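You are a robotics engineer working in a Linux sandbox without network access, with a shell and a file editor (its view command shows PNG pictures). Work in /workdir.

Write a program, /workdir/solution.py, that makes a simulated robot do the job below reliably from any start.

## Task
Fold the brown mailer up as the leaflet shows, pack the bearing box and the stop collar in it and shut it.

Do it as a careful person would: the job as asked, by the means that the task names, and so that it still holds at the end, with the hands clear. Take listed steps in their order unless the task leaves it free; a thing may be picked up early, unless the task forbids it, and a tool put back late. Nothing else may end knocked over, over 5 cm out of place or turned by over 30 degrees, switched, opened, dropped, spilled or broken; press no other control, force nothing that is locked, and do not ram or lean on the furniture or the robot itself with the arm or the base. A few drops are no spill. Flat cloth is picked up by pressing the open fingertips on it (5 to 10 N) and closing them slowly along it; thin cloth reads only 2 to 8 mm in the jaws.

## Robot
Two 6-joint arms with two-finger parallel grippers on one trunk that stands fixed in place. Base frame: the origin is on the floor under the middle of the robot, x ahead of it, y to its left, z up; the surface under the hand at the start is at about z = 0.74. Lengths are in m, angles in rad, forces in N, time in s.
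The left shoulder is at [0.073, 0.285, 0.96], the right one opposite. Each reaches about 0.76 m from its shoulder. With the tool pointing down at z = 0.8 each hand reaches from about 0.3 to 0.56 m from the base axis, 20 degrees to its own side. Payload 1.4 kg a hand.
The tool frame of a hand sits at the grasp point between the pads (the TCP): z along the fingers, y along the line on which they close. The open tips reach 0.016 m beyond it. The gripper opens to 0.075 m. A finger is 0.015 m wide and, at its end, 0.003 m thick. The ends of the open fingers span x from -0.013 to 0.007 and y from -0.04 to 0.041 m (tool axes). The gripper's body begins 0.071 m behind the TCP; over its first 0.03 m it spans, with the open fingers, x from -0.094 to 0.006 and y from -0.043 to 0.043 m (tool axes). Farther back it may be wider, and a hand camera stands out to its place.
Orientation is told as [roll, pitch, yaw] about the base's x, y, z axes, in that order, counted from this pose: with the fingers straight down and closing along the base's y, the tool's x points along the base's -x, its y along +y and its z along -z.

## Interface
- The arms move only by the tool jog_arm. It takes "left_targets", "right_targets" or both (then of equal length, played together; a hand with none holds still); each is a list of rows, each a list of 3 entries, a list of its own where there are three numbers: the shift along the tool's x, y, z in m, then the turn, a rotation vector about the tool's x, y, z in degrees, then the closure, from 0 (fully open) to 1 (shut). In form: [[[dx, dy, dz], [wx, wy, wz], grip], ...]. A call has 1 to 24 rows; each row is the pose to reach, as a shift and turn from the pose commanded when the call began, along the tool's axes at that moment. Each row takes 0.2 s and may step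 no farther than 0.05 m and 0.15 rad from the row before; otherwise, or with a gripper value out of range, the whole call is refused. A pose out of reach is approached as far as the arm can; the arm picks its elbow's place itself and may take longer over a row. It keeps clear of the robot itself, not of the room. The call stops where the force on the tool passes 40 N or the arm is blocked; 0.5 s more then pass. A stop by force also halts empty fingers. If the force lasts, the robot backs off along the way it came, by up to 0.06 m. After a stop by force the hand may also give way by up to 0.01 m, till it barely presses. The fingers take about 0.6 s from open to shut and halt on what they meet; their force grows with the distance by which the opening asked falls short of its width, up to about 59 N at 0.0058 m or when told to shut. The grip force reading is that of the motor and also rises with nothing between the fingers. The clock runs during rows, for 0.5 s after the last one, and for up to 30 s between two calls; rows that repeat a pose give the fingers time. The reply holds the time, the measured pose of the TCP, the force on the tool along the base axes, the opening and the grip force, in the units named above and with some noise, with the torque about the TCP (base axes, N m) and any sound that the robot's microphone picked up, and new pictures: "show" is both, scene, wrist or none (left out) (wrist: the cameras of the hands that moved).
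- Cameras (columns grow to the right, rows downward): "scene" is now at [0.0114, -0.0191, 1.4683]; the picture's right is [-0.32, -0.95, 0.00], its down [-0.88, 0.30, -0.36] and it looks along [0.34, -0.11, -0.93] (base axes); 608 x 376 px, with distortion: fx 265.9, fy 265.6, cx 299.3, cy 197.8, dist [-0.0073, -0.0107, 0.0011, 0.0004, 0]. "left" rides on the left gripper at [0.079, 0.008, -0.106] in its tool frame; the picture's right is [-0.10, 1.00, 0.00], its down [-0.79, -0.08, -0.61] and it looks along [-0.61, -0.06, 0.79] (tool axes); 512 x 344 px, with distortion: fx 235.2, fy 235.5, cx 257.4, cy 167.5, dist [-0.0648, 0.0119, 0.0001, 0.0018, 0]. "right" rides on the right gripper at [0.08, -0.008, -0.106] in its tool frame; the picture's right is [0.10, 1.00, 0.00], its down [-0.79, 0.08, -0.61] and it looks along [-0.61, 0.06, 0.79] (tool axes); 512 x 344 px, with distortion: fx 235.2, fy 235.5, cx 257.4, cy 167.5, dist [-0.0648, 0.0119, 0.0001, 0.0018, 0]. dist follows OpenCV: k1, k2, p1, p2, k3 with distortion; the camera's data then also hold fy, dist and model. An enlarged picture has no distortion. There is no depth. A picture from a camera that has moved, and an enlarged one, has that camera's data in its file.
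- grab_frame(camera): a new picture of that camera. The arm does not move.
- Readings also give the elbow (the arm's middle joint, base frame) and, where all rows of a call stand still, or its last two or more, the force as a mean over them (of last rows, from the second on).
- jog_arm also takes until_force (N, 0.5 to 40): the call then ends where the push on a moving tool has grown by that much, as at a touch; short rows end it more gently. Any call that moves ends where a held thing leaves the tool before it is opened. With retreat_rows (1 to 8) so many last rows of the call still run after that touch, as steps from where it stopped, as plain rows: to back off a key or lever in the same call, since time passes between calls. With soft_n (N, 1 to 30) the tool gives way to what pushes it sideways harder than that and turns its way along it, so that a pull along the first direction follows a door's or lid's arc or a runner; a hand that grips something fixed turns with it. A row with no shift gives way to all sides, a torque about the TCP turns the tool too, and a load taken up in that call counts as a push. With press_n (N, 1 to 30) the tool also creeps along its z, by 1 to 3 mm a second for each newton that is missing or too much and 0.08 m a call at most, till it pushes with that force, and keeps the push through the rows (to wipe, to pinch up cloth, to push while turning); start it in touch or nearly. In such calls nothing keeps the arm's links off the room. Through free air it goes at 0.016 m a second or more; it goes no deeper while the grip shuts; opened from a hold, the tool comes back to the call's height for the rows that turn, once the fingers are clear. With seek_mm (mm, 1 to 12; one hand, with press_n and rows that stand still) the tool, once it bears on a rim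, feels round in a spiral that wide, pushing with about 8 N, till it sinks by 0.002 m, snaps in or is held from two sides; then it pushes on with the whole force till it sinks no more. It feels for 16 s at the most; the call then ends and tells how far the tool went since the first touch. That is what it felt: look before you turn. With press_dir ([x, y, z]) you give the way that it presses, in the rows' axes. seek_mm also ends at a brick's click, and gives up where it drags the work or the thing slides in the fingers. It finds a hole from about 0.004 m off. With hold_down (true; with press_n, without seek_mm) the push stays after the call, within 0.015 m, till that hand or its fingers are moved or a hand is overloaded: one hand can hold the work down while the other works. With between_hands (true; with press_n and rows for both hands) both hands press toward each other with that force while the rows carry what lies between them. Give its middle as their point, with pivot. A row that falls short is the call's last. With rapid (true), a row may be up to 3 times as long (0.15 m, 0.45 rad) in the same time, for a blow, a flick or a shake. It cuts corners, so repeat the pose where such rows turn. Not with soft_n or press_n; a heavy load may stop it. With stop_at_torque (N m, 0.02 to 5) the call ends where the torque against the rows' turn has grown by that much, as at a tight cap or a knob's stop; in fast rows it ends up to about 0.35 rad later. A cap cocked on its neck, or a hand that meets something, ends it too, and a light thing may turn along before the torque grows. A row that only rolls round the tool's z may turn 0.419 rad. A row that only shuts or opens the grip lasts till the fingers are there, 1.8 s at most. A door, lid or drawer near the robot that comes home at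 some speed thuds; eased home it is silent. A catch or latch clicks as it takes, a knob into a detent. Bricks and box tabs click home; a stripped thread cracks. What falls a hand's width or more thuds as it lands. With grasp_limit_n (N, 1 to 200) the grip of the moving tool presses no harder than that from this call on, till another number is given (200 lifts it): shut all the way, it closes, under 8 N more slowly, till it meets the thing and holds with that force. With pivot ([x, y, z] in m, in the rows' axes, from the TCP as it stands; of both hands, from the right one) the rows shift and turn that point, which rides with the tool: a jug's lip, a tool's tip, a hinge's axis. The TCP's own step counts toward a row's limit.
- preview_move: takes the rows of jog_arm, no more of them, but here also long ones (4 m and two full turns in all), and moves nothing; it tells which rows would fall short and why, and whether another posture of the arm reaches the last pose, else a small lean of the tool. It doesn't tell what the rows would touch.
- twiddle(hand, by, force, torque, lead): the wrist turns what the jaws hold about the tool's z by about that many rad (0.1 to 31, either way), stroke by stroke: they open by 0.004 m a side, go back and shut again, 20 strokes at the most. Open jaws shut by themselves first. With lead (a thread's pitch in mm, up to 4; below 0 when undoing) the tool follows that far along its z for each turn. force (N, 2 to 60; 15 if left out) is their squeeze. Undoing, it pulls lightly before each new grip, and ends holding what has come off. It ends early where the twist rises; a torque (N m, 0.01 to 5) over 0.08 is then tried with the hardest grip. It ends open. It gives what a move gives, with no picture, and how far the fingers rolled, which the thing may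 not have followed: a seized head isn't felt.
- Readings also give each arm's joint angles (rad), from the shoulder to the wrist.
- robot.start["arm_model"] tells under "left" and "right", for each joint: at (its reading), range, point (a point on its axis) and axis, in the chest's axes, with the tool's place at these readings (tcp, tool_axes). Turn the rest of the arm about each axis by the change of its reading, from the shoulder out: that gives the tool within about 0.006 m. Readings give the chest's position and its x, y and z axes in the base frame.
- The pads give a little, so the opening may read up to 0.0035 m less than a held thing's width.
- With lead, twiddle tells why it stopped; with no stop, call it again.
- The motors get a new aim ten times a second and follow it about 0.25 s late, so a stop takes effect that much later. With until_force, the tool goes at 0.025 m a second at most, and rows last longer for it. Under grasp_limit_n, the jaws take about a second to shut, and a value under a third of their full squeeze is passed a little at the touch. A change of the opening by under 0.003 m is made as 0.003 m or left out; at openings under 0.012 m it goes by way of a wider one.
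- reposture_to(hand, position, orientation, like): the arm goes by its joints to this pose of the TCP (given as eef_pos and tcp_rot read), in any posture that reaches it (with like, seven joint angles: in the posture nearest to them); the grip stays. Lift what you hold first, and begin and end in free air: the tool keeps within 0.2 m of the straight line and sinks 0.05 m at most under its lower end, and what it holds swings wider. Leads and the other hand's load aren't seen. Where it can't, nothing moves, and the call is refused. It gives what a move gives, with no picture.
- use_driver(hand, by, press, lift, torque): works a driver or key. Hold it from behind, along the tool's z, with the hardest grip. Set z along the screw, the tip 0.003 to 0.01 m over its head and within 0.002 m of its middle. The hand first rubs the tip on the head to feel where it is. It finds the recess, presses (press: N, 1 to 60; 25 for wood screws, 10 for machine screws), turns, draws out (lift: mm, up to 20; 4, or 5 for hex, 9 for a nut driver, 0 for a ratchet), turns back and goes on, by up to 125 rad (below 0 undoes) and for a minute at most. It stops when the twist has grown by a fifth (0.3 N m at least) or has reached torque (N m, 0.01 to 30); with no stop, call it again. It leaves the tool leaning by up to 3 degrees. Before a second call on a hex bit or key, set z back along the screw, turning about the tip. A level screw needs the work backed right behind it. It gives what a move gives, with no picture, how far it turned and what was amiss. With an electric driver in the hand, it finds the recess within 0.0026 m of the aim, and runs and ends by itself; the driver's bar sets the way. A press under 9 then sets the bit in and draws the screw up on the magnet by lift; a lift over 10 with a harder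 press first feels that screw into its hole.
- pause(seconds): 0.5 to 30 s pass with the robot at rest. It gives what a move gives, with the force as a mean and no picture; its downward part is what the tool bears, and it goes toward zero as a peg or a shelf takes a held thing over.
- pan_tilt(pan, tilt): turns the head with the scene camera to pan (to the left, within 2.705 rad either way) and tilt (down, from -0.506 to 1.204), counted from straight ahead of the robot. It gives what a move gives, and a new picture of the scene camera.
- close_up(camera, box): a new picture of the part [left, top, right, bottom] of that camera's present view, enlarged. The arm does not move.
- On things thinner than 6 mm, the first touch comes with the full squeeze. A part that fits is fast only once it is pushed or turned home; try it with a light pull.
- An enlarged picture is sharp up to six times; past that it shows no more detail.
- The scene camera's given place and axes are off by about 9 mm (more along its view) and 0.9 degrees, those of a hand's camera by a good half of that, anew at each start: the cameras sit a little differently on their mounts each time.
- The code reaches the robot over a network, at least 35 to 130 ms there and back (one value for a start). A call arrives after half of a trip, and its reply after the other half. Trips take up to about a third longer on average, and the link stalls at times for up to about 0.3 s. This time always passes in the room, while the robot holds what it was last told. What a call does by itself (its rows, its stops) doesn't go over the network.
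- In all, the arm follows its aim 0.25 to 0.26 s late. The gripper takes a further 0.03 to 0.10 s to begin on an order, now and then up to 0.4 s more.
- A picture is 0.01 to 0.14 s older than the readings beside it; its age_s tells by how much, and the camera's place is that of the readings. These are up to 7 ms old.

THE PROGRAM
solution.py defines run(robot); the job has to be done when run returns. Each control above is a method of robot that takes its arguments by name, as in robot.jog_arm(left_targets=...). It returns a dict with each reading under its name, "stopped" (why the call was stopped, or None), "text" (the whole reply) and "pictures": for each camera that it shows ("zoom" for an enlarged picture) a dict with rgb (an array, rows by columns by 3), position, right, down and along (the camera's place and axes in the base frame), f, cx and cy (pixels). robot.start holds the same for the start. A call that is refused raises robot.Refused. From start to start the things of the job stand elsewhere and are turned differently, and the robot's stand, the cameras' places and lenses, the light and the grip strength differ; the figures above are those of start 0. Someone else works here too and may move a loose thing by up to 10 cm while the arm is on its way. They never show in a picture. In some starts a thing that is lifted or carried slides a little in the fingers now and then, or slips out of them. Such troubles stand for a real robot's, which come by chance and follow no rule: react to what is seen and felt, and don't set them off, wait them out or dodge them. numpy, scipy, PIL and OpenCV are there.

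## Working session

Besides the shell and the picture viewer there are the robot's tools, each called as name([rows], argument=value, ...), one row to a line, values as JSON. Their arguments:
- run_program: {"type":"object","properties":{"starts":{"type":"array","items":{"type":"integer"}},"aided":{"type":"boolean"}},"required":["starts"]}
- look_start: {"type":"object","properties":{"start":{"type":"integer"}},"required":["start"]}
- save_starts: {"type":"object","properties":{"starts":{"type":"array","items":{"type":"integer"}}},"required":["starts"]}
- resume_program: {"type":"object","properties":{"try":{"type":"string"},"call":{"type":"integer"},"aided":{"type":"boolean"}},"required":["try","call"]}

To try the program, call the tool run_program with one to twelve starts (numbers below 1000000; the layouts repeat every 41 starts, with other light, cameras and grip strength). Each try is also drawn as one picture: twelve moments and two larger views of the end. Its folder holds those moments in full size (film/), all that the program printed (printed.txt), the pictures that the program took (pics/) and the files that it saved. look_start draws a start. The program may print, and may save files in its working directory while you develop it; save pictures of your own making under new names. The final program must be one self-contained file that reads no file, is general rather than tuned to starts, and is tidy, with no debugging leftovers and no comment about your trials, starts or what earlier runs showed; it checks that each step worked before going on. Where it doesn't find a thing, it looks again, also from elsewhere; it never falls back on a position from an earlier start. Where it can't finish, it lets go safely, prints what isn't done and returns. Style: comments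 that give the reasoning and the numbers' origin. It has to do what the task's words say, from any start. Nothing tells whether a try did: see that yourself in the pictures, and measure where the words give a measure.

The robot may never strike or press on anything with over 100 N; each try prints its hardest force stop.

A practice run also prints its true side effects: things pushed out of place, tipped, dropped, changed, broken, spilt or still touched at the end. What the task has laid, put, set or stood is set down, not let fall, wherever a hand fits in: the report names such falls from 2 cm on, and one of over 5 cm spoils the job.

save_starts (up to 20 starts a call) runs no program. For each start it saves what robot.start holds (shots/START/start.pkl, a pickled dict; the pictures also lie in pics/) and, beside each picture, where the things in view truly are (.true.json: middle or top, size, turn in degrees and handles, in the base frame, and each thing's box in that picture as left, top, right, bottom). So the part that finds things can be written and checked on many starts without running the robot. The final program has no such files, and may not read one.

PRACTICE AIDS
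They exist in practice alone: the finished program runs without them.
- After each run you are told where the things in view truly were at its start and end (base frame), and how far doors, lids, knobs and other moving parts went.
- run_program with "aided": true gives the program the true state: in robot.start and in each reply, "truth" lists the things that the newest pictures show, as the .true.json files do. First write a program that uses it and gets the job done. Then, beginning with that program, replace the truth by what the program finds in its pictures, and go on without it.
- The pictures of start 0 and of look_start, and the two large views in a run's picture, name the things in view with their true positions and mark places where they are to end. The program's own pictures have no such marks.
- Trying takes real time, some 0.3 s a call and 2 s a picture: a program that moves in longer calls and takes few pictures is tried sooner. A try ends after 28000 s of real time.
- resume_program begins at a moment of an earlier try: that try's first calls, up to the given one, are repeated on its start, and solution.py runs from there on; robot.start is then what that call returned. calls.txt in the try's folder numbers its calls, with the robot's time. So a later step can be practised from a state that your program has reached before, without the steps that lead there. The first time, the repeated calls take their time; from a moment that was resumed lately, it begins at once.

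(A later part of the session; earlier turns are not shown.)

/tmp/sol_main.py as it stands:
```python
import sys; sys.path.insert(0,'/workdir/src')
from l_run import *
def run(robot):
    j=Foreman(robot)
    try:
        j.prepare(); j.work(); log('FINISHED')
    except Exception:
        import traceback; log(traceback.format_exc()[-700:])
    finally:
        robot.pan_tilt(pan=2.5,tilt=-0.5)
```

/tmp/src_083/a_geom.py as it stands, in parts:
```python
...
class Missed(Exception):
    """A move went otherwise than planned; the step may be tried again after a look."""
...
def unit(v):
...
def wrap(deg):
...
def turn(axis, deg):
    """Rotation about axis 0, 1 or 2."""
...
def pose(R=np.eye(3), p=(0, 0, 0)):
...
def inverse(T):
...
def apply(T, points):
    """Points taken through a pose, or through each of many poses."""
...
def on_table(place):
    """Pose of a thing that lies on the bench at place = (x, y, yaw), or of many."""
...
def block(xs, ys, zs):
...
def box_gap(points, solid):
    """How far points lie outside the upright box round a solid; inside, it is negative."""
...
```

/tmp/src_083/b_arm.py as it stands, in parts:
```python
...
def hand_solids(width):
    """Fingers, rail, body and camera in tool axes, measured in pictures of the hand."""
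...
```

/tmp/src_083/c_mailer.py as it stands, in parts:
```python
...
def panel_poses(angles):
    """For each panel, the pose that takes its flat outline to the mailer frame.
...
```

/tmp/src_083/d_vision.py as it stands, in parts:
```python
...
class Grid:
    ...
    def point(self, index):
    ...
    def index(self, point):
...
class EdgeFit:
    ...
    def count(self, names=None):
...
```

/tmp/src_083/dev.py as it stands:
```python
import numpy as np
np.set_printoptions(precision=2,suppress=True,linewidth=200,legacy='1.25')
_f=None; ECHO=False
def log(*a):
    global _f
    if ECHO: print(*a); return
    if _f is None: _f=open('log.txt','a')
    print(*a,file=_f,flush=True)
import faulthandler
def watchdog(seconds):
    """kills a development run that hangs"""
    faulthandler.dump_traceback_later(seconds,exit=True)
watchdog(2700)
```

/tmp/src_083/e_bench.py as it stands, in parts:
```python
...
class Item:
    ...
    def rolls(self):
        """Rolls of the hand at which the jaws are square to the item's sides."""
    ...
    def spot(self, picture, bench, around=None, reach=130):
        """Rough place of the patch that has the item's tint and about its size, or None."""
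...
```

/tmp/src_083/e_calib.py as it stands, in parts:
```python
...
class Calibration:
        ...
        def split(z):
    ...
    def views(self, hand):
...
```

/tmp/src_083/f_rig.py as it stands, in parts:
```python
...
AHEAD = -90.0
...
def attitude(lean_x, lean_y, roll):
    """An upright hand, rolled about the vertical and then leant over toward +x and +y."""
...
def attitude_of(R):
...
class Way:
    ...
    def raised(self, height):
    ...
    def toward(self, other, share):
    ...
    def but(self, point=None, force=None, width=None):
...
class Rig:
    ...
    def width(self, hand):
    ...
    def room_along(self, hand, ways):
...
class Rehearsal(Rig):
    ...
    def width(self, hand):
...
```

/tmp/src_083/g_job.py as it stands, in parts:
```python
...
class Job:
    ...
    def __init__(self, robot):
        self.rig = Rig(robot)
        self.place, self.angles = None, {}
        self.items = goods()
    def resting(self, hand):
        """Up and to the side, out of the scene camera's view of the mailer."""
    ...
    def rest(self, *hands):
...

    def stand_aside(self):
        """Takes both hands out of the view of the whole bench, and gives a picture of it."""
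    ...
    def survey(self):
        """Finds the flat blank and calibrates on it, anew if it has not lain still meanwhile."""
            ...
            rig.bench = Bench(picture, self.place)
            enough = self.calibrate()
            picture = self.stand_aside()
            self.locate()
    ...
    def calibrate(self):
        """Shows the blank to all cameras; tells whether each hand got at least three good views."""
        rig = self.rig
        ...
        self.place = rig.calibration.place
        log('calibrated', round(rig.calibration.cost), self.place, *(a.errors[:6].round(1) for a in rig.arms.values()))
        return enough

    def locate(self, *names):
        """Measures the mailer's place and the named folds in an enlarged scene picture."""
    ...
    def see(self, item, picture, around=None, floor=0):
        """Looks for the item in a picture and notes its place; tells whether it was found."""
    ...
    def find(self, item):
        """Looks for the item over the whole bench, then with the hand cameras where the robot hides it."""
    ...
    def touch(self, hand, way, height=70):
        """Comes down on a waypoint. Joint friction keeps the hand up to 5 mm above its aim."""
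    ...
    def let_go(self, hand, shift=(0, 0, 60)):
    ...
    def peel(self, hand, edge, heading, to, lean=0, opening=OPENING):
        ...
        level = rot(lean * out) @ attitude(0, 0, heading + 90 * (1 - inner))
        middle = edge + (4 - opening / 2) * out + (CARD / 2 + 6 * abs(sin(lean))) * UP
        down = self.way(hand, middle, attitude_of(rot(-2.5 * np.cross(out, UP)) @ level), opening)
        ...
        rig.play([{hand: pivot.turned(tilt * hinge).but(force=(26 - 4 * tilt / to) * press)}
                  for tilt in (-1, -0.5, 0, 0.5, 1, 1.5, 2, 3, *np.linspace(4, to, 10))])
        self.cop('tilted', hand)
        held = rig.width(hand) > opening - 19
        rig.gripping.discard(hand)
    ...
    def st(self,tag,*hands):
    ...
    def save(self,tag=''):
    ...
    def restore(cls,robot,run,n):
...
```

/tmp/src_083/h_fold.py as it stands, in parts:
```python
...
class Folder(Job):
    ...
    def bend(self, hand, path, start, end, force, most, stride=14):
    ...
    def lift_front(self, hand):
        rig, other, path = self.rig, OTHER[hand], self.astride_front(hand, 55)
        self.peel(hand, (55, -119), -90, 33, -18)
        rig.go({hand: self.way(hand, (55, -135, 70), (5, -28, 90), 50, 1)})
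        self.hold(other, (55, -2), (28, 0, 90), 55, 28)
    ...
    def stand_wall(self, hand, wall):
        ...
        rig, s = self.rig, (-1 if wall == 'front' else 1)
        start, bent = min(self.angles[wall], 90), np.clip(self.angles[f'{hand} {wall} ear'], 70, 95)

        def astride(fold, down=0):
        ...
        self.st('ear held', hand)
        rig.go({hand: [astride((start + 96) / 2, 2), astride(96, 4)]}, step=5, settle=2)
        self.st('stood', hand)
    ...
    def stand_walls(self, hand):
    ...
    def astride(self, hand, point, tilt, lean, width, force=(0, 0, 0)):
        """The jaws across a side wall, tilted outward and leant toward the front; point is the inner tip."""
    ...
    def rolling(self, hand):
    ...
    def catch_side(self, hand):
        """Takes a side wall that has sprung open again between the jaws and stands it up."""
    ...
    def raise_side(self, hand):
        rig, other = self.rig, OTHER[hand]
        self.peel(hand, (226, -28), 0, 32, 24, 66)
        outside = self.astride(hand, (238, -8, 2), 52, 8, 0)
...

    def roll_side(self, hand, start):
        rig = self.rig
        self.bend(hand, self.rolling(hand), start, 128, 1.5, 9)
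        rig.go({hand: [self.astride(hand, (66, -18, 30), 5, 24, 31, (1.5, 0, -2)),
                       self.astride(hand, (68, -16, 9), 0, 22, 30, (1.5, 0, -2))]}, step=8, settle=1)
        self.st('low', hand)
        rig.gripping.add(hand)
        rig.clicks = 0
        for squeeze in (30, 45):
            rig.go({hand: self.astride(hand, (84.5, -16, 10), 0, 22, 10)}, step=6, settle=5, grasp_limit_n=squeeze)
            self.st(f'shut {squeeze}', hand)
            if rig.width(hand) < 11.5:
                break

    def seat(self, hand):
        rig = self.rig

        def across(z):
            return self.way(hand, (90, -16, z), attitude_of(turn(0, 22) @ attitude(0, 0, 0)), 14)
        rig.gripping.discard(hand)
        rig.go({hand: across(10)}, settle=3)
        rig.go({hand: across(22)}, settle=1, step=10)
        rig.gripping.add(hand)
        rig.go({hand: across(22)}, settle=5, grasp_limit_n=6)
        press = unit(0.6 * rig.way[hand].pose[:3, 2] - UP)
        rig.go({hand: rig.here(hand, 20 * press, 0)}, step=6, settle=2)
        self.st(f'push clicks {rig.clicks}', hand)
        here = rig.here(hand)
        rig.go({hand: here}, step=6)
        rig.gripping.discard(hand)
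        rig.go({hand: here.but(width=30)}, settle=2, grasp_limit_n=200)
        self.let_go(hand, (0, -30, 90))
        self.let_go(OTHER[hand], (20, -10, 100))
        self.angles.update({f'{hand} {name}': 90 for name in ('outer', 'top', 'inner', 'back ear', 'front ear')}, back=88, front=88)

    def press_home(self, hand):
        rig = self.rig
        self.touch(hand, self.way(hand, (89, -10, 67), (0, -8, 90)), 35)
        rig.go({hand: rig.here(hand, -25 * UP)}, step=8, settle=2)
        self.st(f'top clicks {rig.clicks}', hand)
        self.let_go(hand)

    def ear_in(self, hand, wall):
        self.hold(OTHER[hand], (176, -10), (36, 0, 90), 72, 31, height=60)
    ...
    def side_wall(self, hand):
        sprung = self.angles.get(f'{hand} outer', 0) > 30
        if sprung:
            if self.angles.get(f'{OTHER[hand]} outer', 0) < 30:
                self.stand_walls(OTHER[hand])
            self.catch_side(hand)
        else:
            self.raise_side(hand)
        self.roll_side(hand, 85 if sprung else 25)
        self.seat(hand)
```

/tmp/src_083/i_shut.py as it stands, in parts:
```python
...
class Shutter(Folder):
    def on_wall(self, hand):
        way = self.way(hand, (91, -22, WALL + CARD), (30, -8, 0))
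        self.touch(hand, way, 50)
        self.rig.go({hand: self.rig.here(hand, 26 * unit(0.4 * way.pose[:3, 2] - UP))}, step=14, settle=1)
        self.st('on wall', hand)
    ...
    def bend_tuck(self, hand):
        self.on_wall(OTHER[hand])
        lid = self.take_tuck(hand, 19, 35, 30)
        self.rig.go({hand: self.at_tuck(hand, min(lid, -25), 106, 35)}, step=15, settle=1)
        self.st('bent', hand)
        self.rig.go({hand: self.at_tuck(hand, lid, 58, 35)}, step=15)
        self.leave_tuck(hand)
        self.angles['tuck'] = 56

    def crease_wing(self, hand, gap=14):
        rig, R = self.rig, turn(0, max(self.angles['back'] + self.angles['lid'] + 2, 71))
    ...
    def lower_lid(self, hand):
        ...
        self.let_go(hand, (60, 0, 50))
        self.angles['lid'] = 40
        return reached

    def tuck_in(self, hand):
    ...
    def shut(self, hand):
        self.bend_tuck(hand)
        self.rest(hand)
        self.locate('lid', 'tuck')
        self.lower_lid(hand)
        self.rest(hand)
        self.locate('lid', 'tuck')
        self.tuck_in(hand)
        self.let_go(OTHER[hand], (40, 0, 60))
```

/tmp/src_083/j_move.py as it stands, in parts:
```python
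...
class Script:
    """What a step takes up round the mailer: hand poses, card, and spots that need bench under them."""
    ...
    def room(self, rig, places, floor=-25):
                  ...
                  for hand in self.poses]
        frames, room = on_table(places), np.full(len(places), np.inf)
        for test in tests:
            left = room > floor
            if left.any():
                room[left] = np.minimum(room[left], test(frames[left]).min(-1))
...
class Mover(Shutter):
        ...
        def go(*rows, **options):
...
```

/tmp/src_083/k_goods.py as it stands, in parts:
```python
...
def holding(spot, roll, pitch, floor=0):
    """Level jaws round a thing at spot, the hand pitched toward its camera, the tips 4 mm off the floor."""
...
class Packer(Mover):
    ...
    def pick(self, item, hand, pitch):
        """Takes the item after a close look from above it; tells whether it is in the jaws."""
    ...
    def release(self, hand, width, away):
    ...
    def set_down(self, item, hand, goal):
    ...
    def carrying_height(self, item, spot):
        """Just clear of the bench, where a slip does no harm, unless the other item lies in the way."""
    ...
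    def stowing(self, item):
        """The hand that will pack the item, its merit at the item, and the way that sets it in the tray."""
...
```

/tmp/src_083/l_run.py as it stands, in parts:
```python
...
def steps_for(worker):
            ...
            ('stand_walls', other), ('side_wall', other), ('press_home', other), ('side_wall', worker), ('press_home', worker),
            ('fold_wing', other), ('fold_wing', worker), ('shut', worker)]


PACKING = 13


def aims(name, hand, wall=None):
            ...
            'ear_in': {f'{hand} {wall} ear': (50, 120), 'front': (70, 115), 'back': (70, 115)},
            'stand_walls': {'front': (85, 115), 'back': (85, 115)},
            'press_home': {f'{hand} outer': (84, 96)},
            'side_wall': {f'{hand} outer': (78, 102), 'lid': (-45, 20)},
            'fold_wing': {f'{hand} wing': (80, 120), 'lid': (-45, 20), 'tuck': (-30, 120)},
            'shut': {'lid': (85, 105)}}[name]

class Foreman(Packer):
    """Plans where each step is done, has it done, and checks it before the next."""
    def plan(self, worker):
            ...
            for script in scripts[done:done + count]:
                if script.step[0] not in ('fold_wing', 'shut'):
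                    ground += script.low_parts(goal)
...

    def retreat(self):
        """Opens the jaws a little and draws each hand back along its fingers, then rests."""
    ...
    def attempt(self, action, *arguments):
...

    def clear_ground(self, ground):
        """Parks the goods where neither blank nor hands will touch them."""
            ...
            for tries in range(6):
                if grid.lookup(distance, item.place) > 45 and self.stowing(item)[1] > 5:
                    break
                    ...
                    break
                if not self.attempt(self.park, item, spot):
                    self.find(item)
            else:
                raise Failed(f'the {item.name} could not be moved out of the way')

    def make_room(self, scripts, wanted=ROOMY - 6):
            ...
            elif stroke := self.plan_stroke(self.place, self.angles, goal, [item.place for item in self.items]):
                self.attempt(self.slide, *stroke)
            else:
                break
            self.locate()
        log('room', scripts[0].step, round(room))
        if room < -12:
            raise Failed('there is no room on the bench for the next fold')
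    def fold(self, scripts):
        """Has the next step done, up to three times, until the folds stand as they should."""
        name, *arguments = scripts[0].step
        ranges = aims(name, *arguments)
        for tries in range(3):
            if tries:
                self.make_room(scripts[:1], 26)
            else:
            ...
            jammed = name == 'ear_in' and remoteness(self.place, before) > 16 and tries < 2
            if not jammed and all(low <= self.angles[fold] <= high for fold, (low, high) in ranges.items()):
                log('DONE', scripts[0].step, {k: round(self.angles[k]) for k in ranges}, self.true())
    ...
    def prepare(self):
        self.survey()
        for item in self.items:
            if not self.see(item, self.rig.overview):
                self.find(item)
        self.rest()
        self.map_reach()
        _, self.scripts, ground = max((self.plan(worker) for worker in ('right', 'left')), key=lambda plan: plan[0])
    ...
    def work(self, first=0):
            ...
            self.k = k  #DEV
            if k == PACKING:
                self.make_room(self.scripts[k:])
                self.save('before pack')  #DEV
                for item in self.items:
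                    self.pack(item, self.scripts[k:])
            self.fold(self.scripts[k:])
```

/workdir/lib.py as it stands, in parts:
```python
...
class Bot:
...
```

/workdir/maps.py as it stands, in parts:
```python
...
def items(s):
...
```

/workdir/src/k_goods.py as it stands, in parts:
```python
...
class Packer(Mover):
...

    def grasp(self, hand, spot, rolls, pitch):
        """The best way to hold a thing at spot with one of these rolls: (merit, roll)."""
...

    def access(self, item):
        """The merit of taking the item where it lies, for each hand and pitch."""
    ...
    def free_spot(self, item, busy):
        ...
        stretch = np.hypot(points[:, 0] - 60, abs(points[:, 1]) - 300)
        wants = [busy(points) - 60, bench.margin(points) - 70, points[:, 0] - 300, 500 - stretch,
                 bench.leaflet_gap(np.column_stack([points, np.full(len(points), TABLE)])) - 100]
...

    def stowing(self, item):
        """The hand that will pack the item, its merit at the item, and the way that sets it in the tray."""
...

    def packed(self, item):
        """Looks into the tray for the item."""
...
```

```bash
cd /workdir; cat > /tmp/ed14.py <<'E'
import re
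def sub(f,a,b,n=1):
    p='/workdir/src/'+f; s=open(p).read()
    assert s.count(a)>=1,(f,a[:60])
    assert n!=1 or s.count(a)==1,(f,a[:60],s.count(a))
    open(p,'w').write(s.replace(a,b))
def cut(f,a,b):
    p='/workdir/src/'+f; s=open(p).read(); i=s.index(a); k=s.index(b,i); open(p,'w').write(s[:i]+s[k:]); return s[i:k]
E
cat > /tmp/e1.py <<'E'
exec(open('/tmp/ed14.py').read())
# --- attempt/retreat move to Job
t=cut('l_run.py','    def retreat(self):','    def clear_ground')
sub('g_job.py','    def stand_aside(self):',t+'    def stand_aside(self):')
sub('g_job.py','self.place, self.angles = None, {}','self.place, self.angles = vec(400, 0, AHEAD), {}      # mid-bench, until the blank is found\n        self.tries = 0      # how often the present step has failed')
sub('g_job.py','''            enough = self.calibrate()
''','''            enough = self.attempt(self.calibrate)
''')
sub('g_job.py','''"""Shows the blank to all cameras; tells whether each hand got at least three good views."""''','''"""Shows the blank to all cameras. Each hand needs at least three good views of it."""''')
sub('g_job.py','''self.place, *(a.errors[:6].round(1) for a in rig.arms.values()))
        return enough
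''','''self.place, *(a.errors[:6].round(1) for a in rig.arms.values()))
        if not enough:
            raise Missed('too few views of the blank were usable')
''')
# --- peel
sub('g_job.py','''        middle = edge + (4 - opening / 2) * out''','''        gap = 6 + 4 * self.tries
        middle = edge + (gap - opening / 2) * out''')
sub('g_job.py','for tilt in (-1, -0.5, 0, 0.5, 1, 1.5, 2, 3, *np.linspace(4, to, 10))])','for tilt in (-1, -0.5, *np.linspace(-0.2, 1.6, 10), 2.2, 3, *np.linspace(4, to, 10))])')
sub('g_job.py','held = rig.width(hand) > opening - 19','held = rig.width(hand) > opening - gap - 15')
sub('h_fold.py','self.peel(hand, (226, -28), 0, 32, 24, 66)','self.peel(hand, (226, -28), 0, 32, 24, 68)')
sub('h_fold.py','''        self.peel(hand, (55, -119), -90, 33, -18)
''','''        if self.angles.get('front', 0) < 9:
            self.peel(hand, (55, -119), -90, 33, -18)
''')
# --- stand_wall
sub('h_fold.py',"start, bent = min(self.angles[wall], 90), np.clip(","start, bent = 80, np.clip(")
sub('h_fold.py',"[astride((start + 96) / 2, 2), astride(96, 4)]","[astride(88, 2), astride(97, 4)]")
# --- side walls
cut('h_fold.py','    def roll_side(self','    def ear_in(')
sub('h_fold.py','    def ear_in(','''    def roll_side(self, hand, start):
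        self.rig.clicks = 0
        self.bend(hand, self.rolling(hand), start, 128, 1.5, 9)
        self.rig.go({hand: [self.astride(hand, (66, -18, 30), 5, 24, 31, (1.5, 0, -2)),
                            self.astride(hand, (68, -16, 9), 0, 22, 30, (1.5, 0, -2))]}, step=8, settle=1)
        self.st('low', hand)

    def seat(self, hand):
        rig = self.rig

        def across(z, width=14):
            return self.way(hand, (90, -16, z), attitude_of(turn(0, 22) @ attitude(0, 0, 0)), width)
        rig.gripping.add(hand)
        for squeeze in (30, 45):
            rig.go({hand: across(10, 11)}, step=6, settle=5, grasp_limit_n=squeeze)
            self.st(f'shut {squeeze}', hand)
            if rig.width(hand) < 11.5:
                break
        rig.gripping.discard(hand)
        rig.go({hand: across(10)}, settle=3)
        rig.go({hand: across(26)}, settle=1, step=10)
        rig.gripping.add(hand)
        rig.go({hand: across(26)}, settle=5, grasp_limit_n=6)
        press, top = unit(0.6 * rig.way[hand].pose[:3, 2] - UP), rig.point(hand)[2]
        for force in (12, 19, 26, 33):
            rig.go({hand: rig.here(hand, force * press, 0)}, step=6, settle=2)
            self.st(f'push {force} clicks {rig.clicks}', hand)
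            if rig.point(hand)[2] < top - 8:
                break
        here = rig.here(hand)
        rig.go({hand: here}, step=6)
        rig.gripping.discard(hand)
        rig.go({hand: here.but(width=30)}, settle=2, grasp_limit_n=200)
        self.let_go(hand, (0, -30, 90))

    def press_home(self, hand):
        rig = self.rig
        if self.angles[f'{hand} outer'] < 75:
            self.side_wall(hand)
        elif self.tries:
            way = self.astride(hand, (72, -16, 10), 0, 22, 32)
            rig.go({hand: way.but(way.point - 85 * way.pose[:3, 2])})
            rig.go({hand: way}, step=15, settle=1)
            self.seat(hand)
        self.touch(hand, self.way(hand, (89, -10, 67), (0, -8, 90)), 35)
        for force in (25, 34):
            rig.go({hand: rig.here(hand, -force * UP)}, step=8, settle=2)
            self.st(f'top clicks {rig.clicks}', hand)
            if rig.clicks >= 2:
                break
        self.let_go(hand)

    def ear_in(''')
sub('h_fold.py','''        self.seat(hand)
''' if False else '''        self.roll_side(hand, 85 if sprung else 25)
        self.seat(hand)''','''        self.roll_side(hand, 85 if sprung else 25)
        self.seat(hand)
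        self.let_go(OTHER[hand], (20, -10, 100))
        self.angles.update({f'{hand} {name}': 90 for name in ('outer', 'top', 'inner', 'back ear', 'front ear')}, back=89, front=89)''')
sub('h_fold.py','''        if sprung:
            if self.angles.get(f'{OTHER[hand]} outer', 0) < 30:
                self.stand_walls(OTHER[hand])
            self.catch_side(hand)''','''        if sprung:
            if self.angles.get(f'{OTHER[hand]} outer', 0) < 30:
                self.stand_walls(OTHER[hand])
            self.catch_side(hand)''')
# --- shut
sub('i_shut.py','''        self.touch(hand, way, 50)
''','''        self.rig.go({hand: way.but(way.point - 60 * way.pose[:3, 2])})
        self.touch(hand, way, 12)
''')
sub('i_shut.py','''        self.on_wall(OTHER[hand])
        lid = self.take_tuck''','''        lid = self.take_tuck''')
sub('i_shut.py','''        self.bend_tuck(hand)
        self.rest(hand)
        self.locate('lid', 'tuck')
        self.lower_lid(hand)
        self.rest(hand)
        self.locate('lid', 'tuck')
''','''        self.on_wall(OTHER[hand])
        for action, fold, least in ((self.bend_tuck, 'tuck', 40), (self.lower_lid, 'lid', 25)):
            if self.angles.get(fold, 0) < least:
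                action(hand)
                self.rest(hand)
                self.locate('lid', 'tuck')
                if self.angles[fold] < least:
                    raise Missed(f'the {fold} has sprung back')
''')
sub('i_shut.py','''        self.angles['lid'] = 40
        return reached
''','''        self.angles['lid'] = 40
''')
# --- planner
sub('j_move.py','''        frames, room = on_table(places), np.full(len(places), np.inf)
''','''        frames, room = on_table(places), np.full(len(places), np.inf)
        if self.step[0] == 'lift_front':    # the wrists lie side by side, and meet if the mailer is turned by 16 degrees
            room = 6 * (15 - abs(wrap(places[:, 2] - AHEAD)))
''')
sub('l_run.py',"""            ('fold_wing', other), ('fold_wing', worker), ('shut', worker)]


PACKING = 13
""","""            ('reach_in',), ('fold_wing', other), ('fold_wing', worker), ('shut', worker)]
""")
sub('l_run.py',"if script.step[0] not in ('fold_wing', 'shut'):","if script.step[0] not in ('reach_in', 'fold_wing', 'shut'):")
sub('l_run.py',"'stand_walls': {'front': (85, 115), 'back': (85, 115)},","'stand_walls': {'back': (85, 115)},")
sub('l_run.py',"'press_home': {f'{hand} outer': (84, 96)},","'press_home': {f'{hand} outer': (78, 102)},")
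sub('l_run.py',"'shut': {'lid': (85, 105)}}","'shut': {'lid': (85, 105), 'tuck': (75, 120)}}")
sub('l_run.py','''                if not self.attempt(self.park, item, spot):
                    self.find(item)''','''                if not self.attempt(self.park, item, spot):
                    self.attempt(self.find, item)''')
sub('l_run.py','''                self.attempt(self.slide, *stroke)
            else:
                break
''','''                self.attempt(self.slide, *stroke)
            elif len(scripts) > 1:      # no slide leads there, so a place for the next step alone must do
                goal, scripts = None, scripts[:1]
            else:
                break
''')
sub('l_run.py','''up to three times''','''up to four times''')
sub('l_run.py','''        for tries in range(3):
            if tries:
''','''        for tries in range(4):
            self.tries = tries
            if tries:
''')
sub('l_run.py','''            if not jammed and all(''','''            loose = name == 'press_home' and not self.rig.clicks
            if not jammed and not loose and all(''')
sub('l_run.py','''            self.find(item)
            self.rest()
        raise''','''            self.attempt(self.find, item)
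        raise''')
sub('l_run.py','''        self.survey()
        for item in self.items:
            if not self.see(item, self.rig.overview):
                self.find(item)
        self.rest()
''','''        self.survey()
        for item in self.items:
            if not self.see(item, self.rig.overview):
                self.find(item)
        self.attempt(self.rest)
''')
sub('l_run.py','''            if k == PACKING:
                self.make_room(self.scripts[k:])
                self.save('before pack')  #DEV
                for item in self.items:
                    self.pack(item, self.scripts[k:])
            self.fold(self.scripts[k:])''','''            if self.scripts[k].step[0] == 'reach_in':
                self.make_room(self.scripts[k:])
                self.save('before pack')  #DEV
                for item in self.items:
                    self.pack(item, self.scripts[k:])
            else:
                self.fold(self.scripts[k:])''')
# --- goods
cut('k_goods.py','    def grasp(self','    def access(')
sub('k_goods.py','    def access(','''    def card_gap(self, ways):
        """How far the open hand stays from the standing card at these waypoints."""
        card = np.vstack([apply(on_table(self.place) @ T, FACES[name]) for name, T in panel_poses(self.angles).items()])
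        card = np.vstack([card[card[:, 2] > TABLE + 10], (0, 0, 0)])
        points = np.vstack([apply(inverse(way.pose), card) for way in ways])
        return min(box_gap(points, solid).min() for solid in hand_solids(OPENING))

    def grasp(self, hand, spot, rolls, pitch):
        """The best way to hold a thing at spot with one of these rolls: (merit, roll)."""
        def merit(roll):
            ways = [holding(spot, roll, pitch).raised(height) for height in (0, 30, 60)]
            passing = [self.resting(hand).toward(ways[-1], share) for share in (0.4, 0.6, 0.8)]
            room = min(self.rig.room_along(hand, ways), self.card_gap(ways + passing) - 12, 40)
            return room - 0.2 * abs(pitch) - 0.05 * abs(roll)
        return max((merit(roll), roll) for roll in wrap(rolls))

    def access(''')
cut('k_goods.py','    def stowing(self','    def packed(')
sub('k_goods.py','    def packed(','''    def berthing(self, item, hand):
        """The waypoints over the tray and in it by which a hand sets the item into its own half."""
        aside, roll, pitch = item.berth
        berth = vec(-SIDE[hand] * aside, 0, 0)
        # If the other item has come to lie in that half of the tray, this one is set on top of it.
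        floor = CARD + sum(other.height for other in self.items
                           if other.inside is not None and np.linalg.norm(other.inside - berth[:2]) < 49)
        goal = holding(apply(on_table(self.place), berth), self.place[2] - AHEAD - SIDE[hand] * roll, pitch, floor)
        return goal.but(goal.point + 90 * (UP + 0.4 * (goal.pose[:3, 2] / goal.pose[2, 2] - UP))), goal

    def reach_in(self):
        """The hands' part in packing. It is only rehearsed, to choose the tray's place for it."""
        for item in self.items:
            self.rig.go({hand: list(self.berthing(item, hand)) for hand in SIDE})

    def packing_hand(self, item):
        """The hand that gets best at the item, pitched as the tray needs it: (merit, hand)."""
        return max((self.grasp(hand, item.place, item.rolls(), item.berth[2])[0], hand) for hand in SIDE)

    def carrying(self, item, hand):
        """The path to over the tray. It stays low, where a slip does no harm, until it is beside the tray."""
        way, (over, goal) = self.rig.way[hand], self.berthing(item, hand)
        side = np.sign(apply(inverse(on_table(self.place)), way.point)[0])

        def by(spot):
            beside = way.but(vec(*spot[:2], way.point[2])).raised(self.carrying_height(item, spot))
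            turned = goal.but(beside.point)
            return [way.raised(beside.point[2] - way.point[2]), beside, turned, turned.toward(goal, 0.25).raised(80), over]

        def merit(path):
            ways = [a.toward(b, share) for a, b in zip(path, path[1:]) for share in (0, 0.25, 0.5, 0.75)]
            length = np.linalg.norm(np.diff([way.point for way in path], axis=0), axis=1).sum()
            return min(self.rig.room_along(hand, ways), self.card_gap(ways) - 5, 20) - 0.02 * length
        spots = apply(on_table(self.place), block((250 * side, 300 * side), (-45, -15, 20, 55), (0,)))
        path = max(map(by, (way.point, *spots)), key=merit)
        log('carry', path[1].point, round(merit(path)))
        return path

    def stow(self, item):
        hand = self.packing_hand(item)[1]
        over, goal = self.berthing(item, hand)
        if self.pick(item, hand, item.berth[2]):
            self.rig.go({hand: self.carrying(item, hand)}, step=30, settle=1)
            self.st('over', hand)
            self.set_down(item, hand, goal)
            self.release(hand, item.width + 7, over)
        self.rest(hand)

    def packed(''')
sub('l_run.py','self.stowing(item)[1]','self.packing_hand(item)[0]',2)
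sub('k_goods.py','points[:, 0] - 300,','points[:, 0] - 320,')
E
python /tmp/e1.py && cat > /tmp/a2.py <<'E'
import sys; sys.path.insert(0,'/workdir/src')
import dev; dev.ECHO=True; dev.watchdog(300)
from l_run import *
import time
for run,n in (('083_start7',399),('083_start4',None),('083_start5',None)):
    if n is None: n=int([l.split()[1] for l in open(f'/workdir/runs/{run}/log.txt') if 'before pack' in l][0])
    j=Foreman.restore(None,run,n); j.tries=0
    s=Script(j,('reach_in',),j.angles); print(run,j.place,s.room(j.rig,j.place[None]), s.room(j.rig,np.array([(x,0,-90.) for x in range(320,480,20)])).round())
    j.place[0]=max(j.place[0],355)
    for it in j.items:
        t=time.time(); m,h=j.packing_hand(it); roll=j.grasp(h,it.place,it.rolls(),it.berth[2])[1]; j.rig.way[h]=holding(it.place,roll,it.berth[2]); print(it.name,it.place,h,round(m),roll); j.carrying(it,h); print(round(time.time()-t,1))
E
python /tmp/a2.py; cat /tmp/m8.py | head -30
```

```text
083_start7 [329.96   1.73 -94.16] [13.76] [ 7. 22. 40. 60. 58. 44. 29. 14.]
bearing box [299.2  319.49  29.35] left 33 -60.65443983187845
carry [331.88 304.2  760.05] 13
0.2
stop collar [ 464.37 -488.72    9.96] right 40 0
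carry [ 291.98 -244.35  758.  ] 0
0.5
083_start4 [378.27  30.26 -88.17] [56.95] [ 7. 22. 40. 60. 66. 51. 37. 22.]
bearing box [381.02 318.93  89.76] left 36 -0.24089780558733764
carry [383.93 318.92 760.05] 14
0.2
stop collar [ 256.15 -421.44    1.1 ] right 31 60
carry [ 341.28 -221.05  758.  ] 1
0.4
083_start5 [380.55  31.33 -87.92] [59.04] [ 7. 22. 40. 60. 61. 46. 32. 17.]
bearing box [289.68 358.73  91.83] left 31 91.8309309038591
carry [356.51 280.62 760.05] 13
0.1
stop collar [ 359.18 -498.01  -32.03] right 40 0
carry [ 344.63 -220.14  758.  ] 0
0.4
import sys,time; sys.path.insert(0,'/workdir'); sys.path.insert(0,'/workdir/src')
from l_run import *
import i_shut,dev,maps,l_run; i_shut.Packer=Packer
ims=[]
for s in range(10):
    j=pickle.load(open(f'surv/{s}.pkl','rb')); j.__class__=Foreman; rig=j.rig; rig.bench=Bench(rig.overview,j.place); j.angles={}; j.items=goods()
    for it in j.items: it.place=vec(*maps.items(s)[it.name],0)
    t=time.time(); j.map_reach(); out=[]; l_run.log=lambda *a:out.append(f'{a[3].astype(int)}{a[4]}x{a[5]}/{a[6]}')
    P=[]
    for h in('right','left'): out.append('\n   '+h[0]); P.append(j.plan(h)); out.append(round(P[-1][0]))
    _,sc,ground=max(P,key=lambda p:p[0]); g=rig.bench.grid; D=g.distance(g.fill(ground))
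    sp=[j.free_spot(it,lambda p:g.lookup(D,p)) for it in j.items]
    print(s,j.place.round(),round(time.time()-t),*out,[(g.lookup(D,it.place).round(),p,g.lookup(D,p).round()) for it,p in zip(j.items,sp)])
    rig.bench.from_leaflet=1-rig.bench.behind_leaflet*1; maps.B[s]=(rig.bench,j.place); im=maps.draw(s); M=(D<=0)[:250,30:420][::-1,::-1]; im[M]=im[M]*.7+(0,60,0)
    for p in sp: i=g.index(p); cv2.circle(im,(int(419-i[1]),int(249-i[0])),7,(0,0,255),2)
    ims.append(im)
maps.sheet(ims,4,.8)
```

```bash
cd /workdir; cp /tmp/sol_main.py solution.py; sed -i 's/^watchdog(2700)/watchdog(4000)/' src/dev.py; sed -i 's/for s in range(10):/for s in (3,5,9):/; s/j.angles={};/j.angles={}; j.tries=0;/; s/^maps.sheet.*//' /tmp/m8.py; timeout 400 python /tmp/m8.py | cut -c1-260
```

```text
3 [ 408.    6. -103.] 9 
   r [ 360   15 -115]33x1/1 [ 460    0 -100]30x1/1 [ 410   15 -106]26x2/1 [ 350  -45 -100]28x2/1 [470  45 -94]27x7/1 [350 -30 -96]22x2/0 [350 -60 -96]24x2/0 -35 
   l [340 -15 -98]3x1/1 [450 -15 -90]32x1/1 [430   0 -80]32x3/1 [ 380  -75 -106]22x2/1 [470  45 -94]27x6/1 [350 -60 -96]26x2/0 [340 -45 -98]22x1/0 [340 -60 -90]30x1/0 -52 [(8.0, array([560, 280]), 29.0), (-55.0, array([ 320, -420]), 58.0)]
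5 [ 238.   14. -115.] 15 
   r [ 290   75 -100]19x1/1 [440  90 -92]22x1/1 [ 400  -75 -115]27x2/1 [360 -90 -98]31x2/1 [460 -30 -90]30x7/1 [360   0 -92]30x2/0 [350 -30 -90]32x2/0 -35 
   l [290 105 -80]20x1/1 [ 440  120 -100]26x1/1 [420 120 -74]31x3/1 [ 410  -75 -106]33x2/1 [420 -15 -82]27x7/1 [350 -15 -88]31x1/0 [360   0 -92]30x2/0 -35 [(95.0, array([320, 400]), 71.0), (-4.0, array([ 360, -480]), 73.0)]
9 [336.  14. -95.] 11 
   r [320  15 -96]35x1/1 [ 450  -75 -100]27x4/1 [470 -30 -86]30x8/1 [380  45 -86]30x2/0 [350   0 -86]30x2/0 -25 
   l [330  15 -94]32x1/0 [450  60 -80]27x4/1 [450 -45 -90]23x8/1 [380 -30 -92]32x2/0 [360   0 -92]30x2/0 -25 [(-53.0, array([360, 340]), 62.0), (-110.0, array([ 340, -380]), 61.0)]
```

```bash
cd /workdir; cat solution.py; wc -l src/*.py
```

```text
import sys; sys.path.insert(0,'/workdir/src')
from l_run import *
def run(robot):
    j=Foreman(robot)
    try:
        j.prepare(); j.work(); log('FINISHED')
    except Exception:
        import traceback; log(traceback.format_exc()[-700:])
    finally:
        robot.pan_tilt(pan=2.5,tilt=-0.5)
   114 src/a_geom.py
   137 src/b_arm.py
    90 src/c_mailer.py
   244 src/d_vision.py
    13 src/dev.py
   136 src/e_bench.py
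   128 src/e_calib.py
   288 src/f_rig.py
   257 src/g_job.py
   295 src/h_fold.py
   130 src/i_shut.py
   216 src/j_move.py
   174 src/k_goods.py
   161 src/l_run.py
  2383 total
```

```bash
cd /workdir; cp -r src /tmp/src_085; cat src/dev.py; cat sm; cat lg
```

```text
import numpy as np
np.set_printoptions(precision=2,suppress=True,linewidth=200,legacy='1.25')
_f=None; ECHO=False
def log(*a):
    global _f
    if ECHO: print(*a); return
    if _f is None: _f=open('log.txt','a')
    print(*a,file=_f,flush=True)
import faulthandler
def watchdog(seconds):
    """kills a development run that hangs"""
    faulthandler.dump_traceback_later(seconds,exit=True)
watchdog(4000)
#!/bin/bash
# sm RUN [tail]: one line per start with the steps done, then the tail of the log
for d in $(ls -d /workdir/runs/$1_start* | sort -V); do echo "== $(basename $d) done=$(grep -c '^DONE' $d/log.txt) missed=$(grep -c '^MISSED' $d/log.txt) notdone=$(grep -c '^NOT DONE' $d/log.txt) $(tail -1 $d/calls.txt | cut -c1-14)"; tr -s ' ' < $d/log.txt | sed 's/\[ /[/g; s/ \]/]/g; s/\. / /g; s/\.\]/]/g' | grep -E "${Y:-^(NOT DONE|MISSED|STOP|FINISHED|REACH|[a-z_]*\.?Failed|[A-Za-z]*Error)}" | tail -${2:-3} | cut -c1-${W:-200}; done; date +%d.%H:%M
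#!/bin/bash
# lg RUN_START from_pattern [n]: log from the last match of the pattern
f=/workdir/runs/$1/log.txt; n=$(grep -n -E "$2" $f | tail -1 | cut -d: -f1); tail -n +${n:-1} $f | tr -s ' ' | sed 's/\[ /[/g; s/ \]/]/g; s/\. / /g; s/\.\]/]/g' | sed -E 's/ [A-Za-z]+=-?[012]\b//g; s/ ([LR][IO]W|[LR]WT)=(8[6-9]|9[0-3])//g' | grep -v -E "${X:-^NOTHING}" | head -${3:-40} | cut -c1-${W:-200}
```

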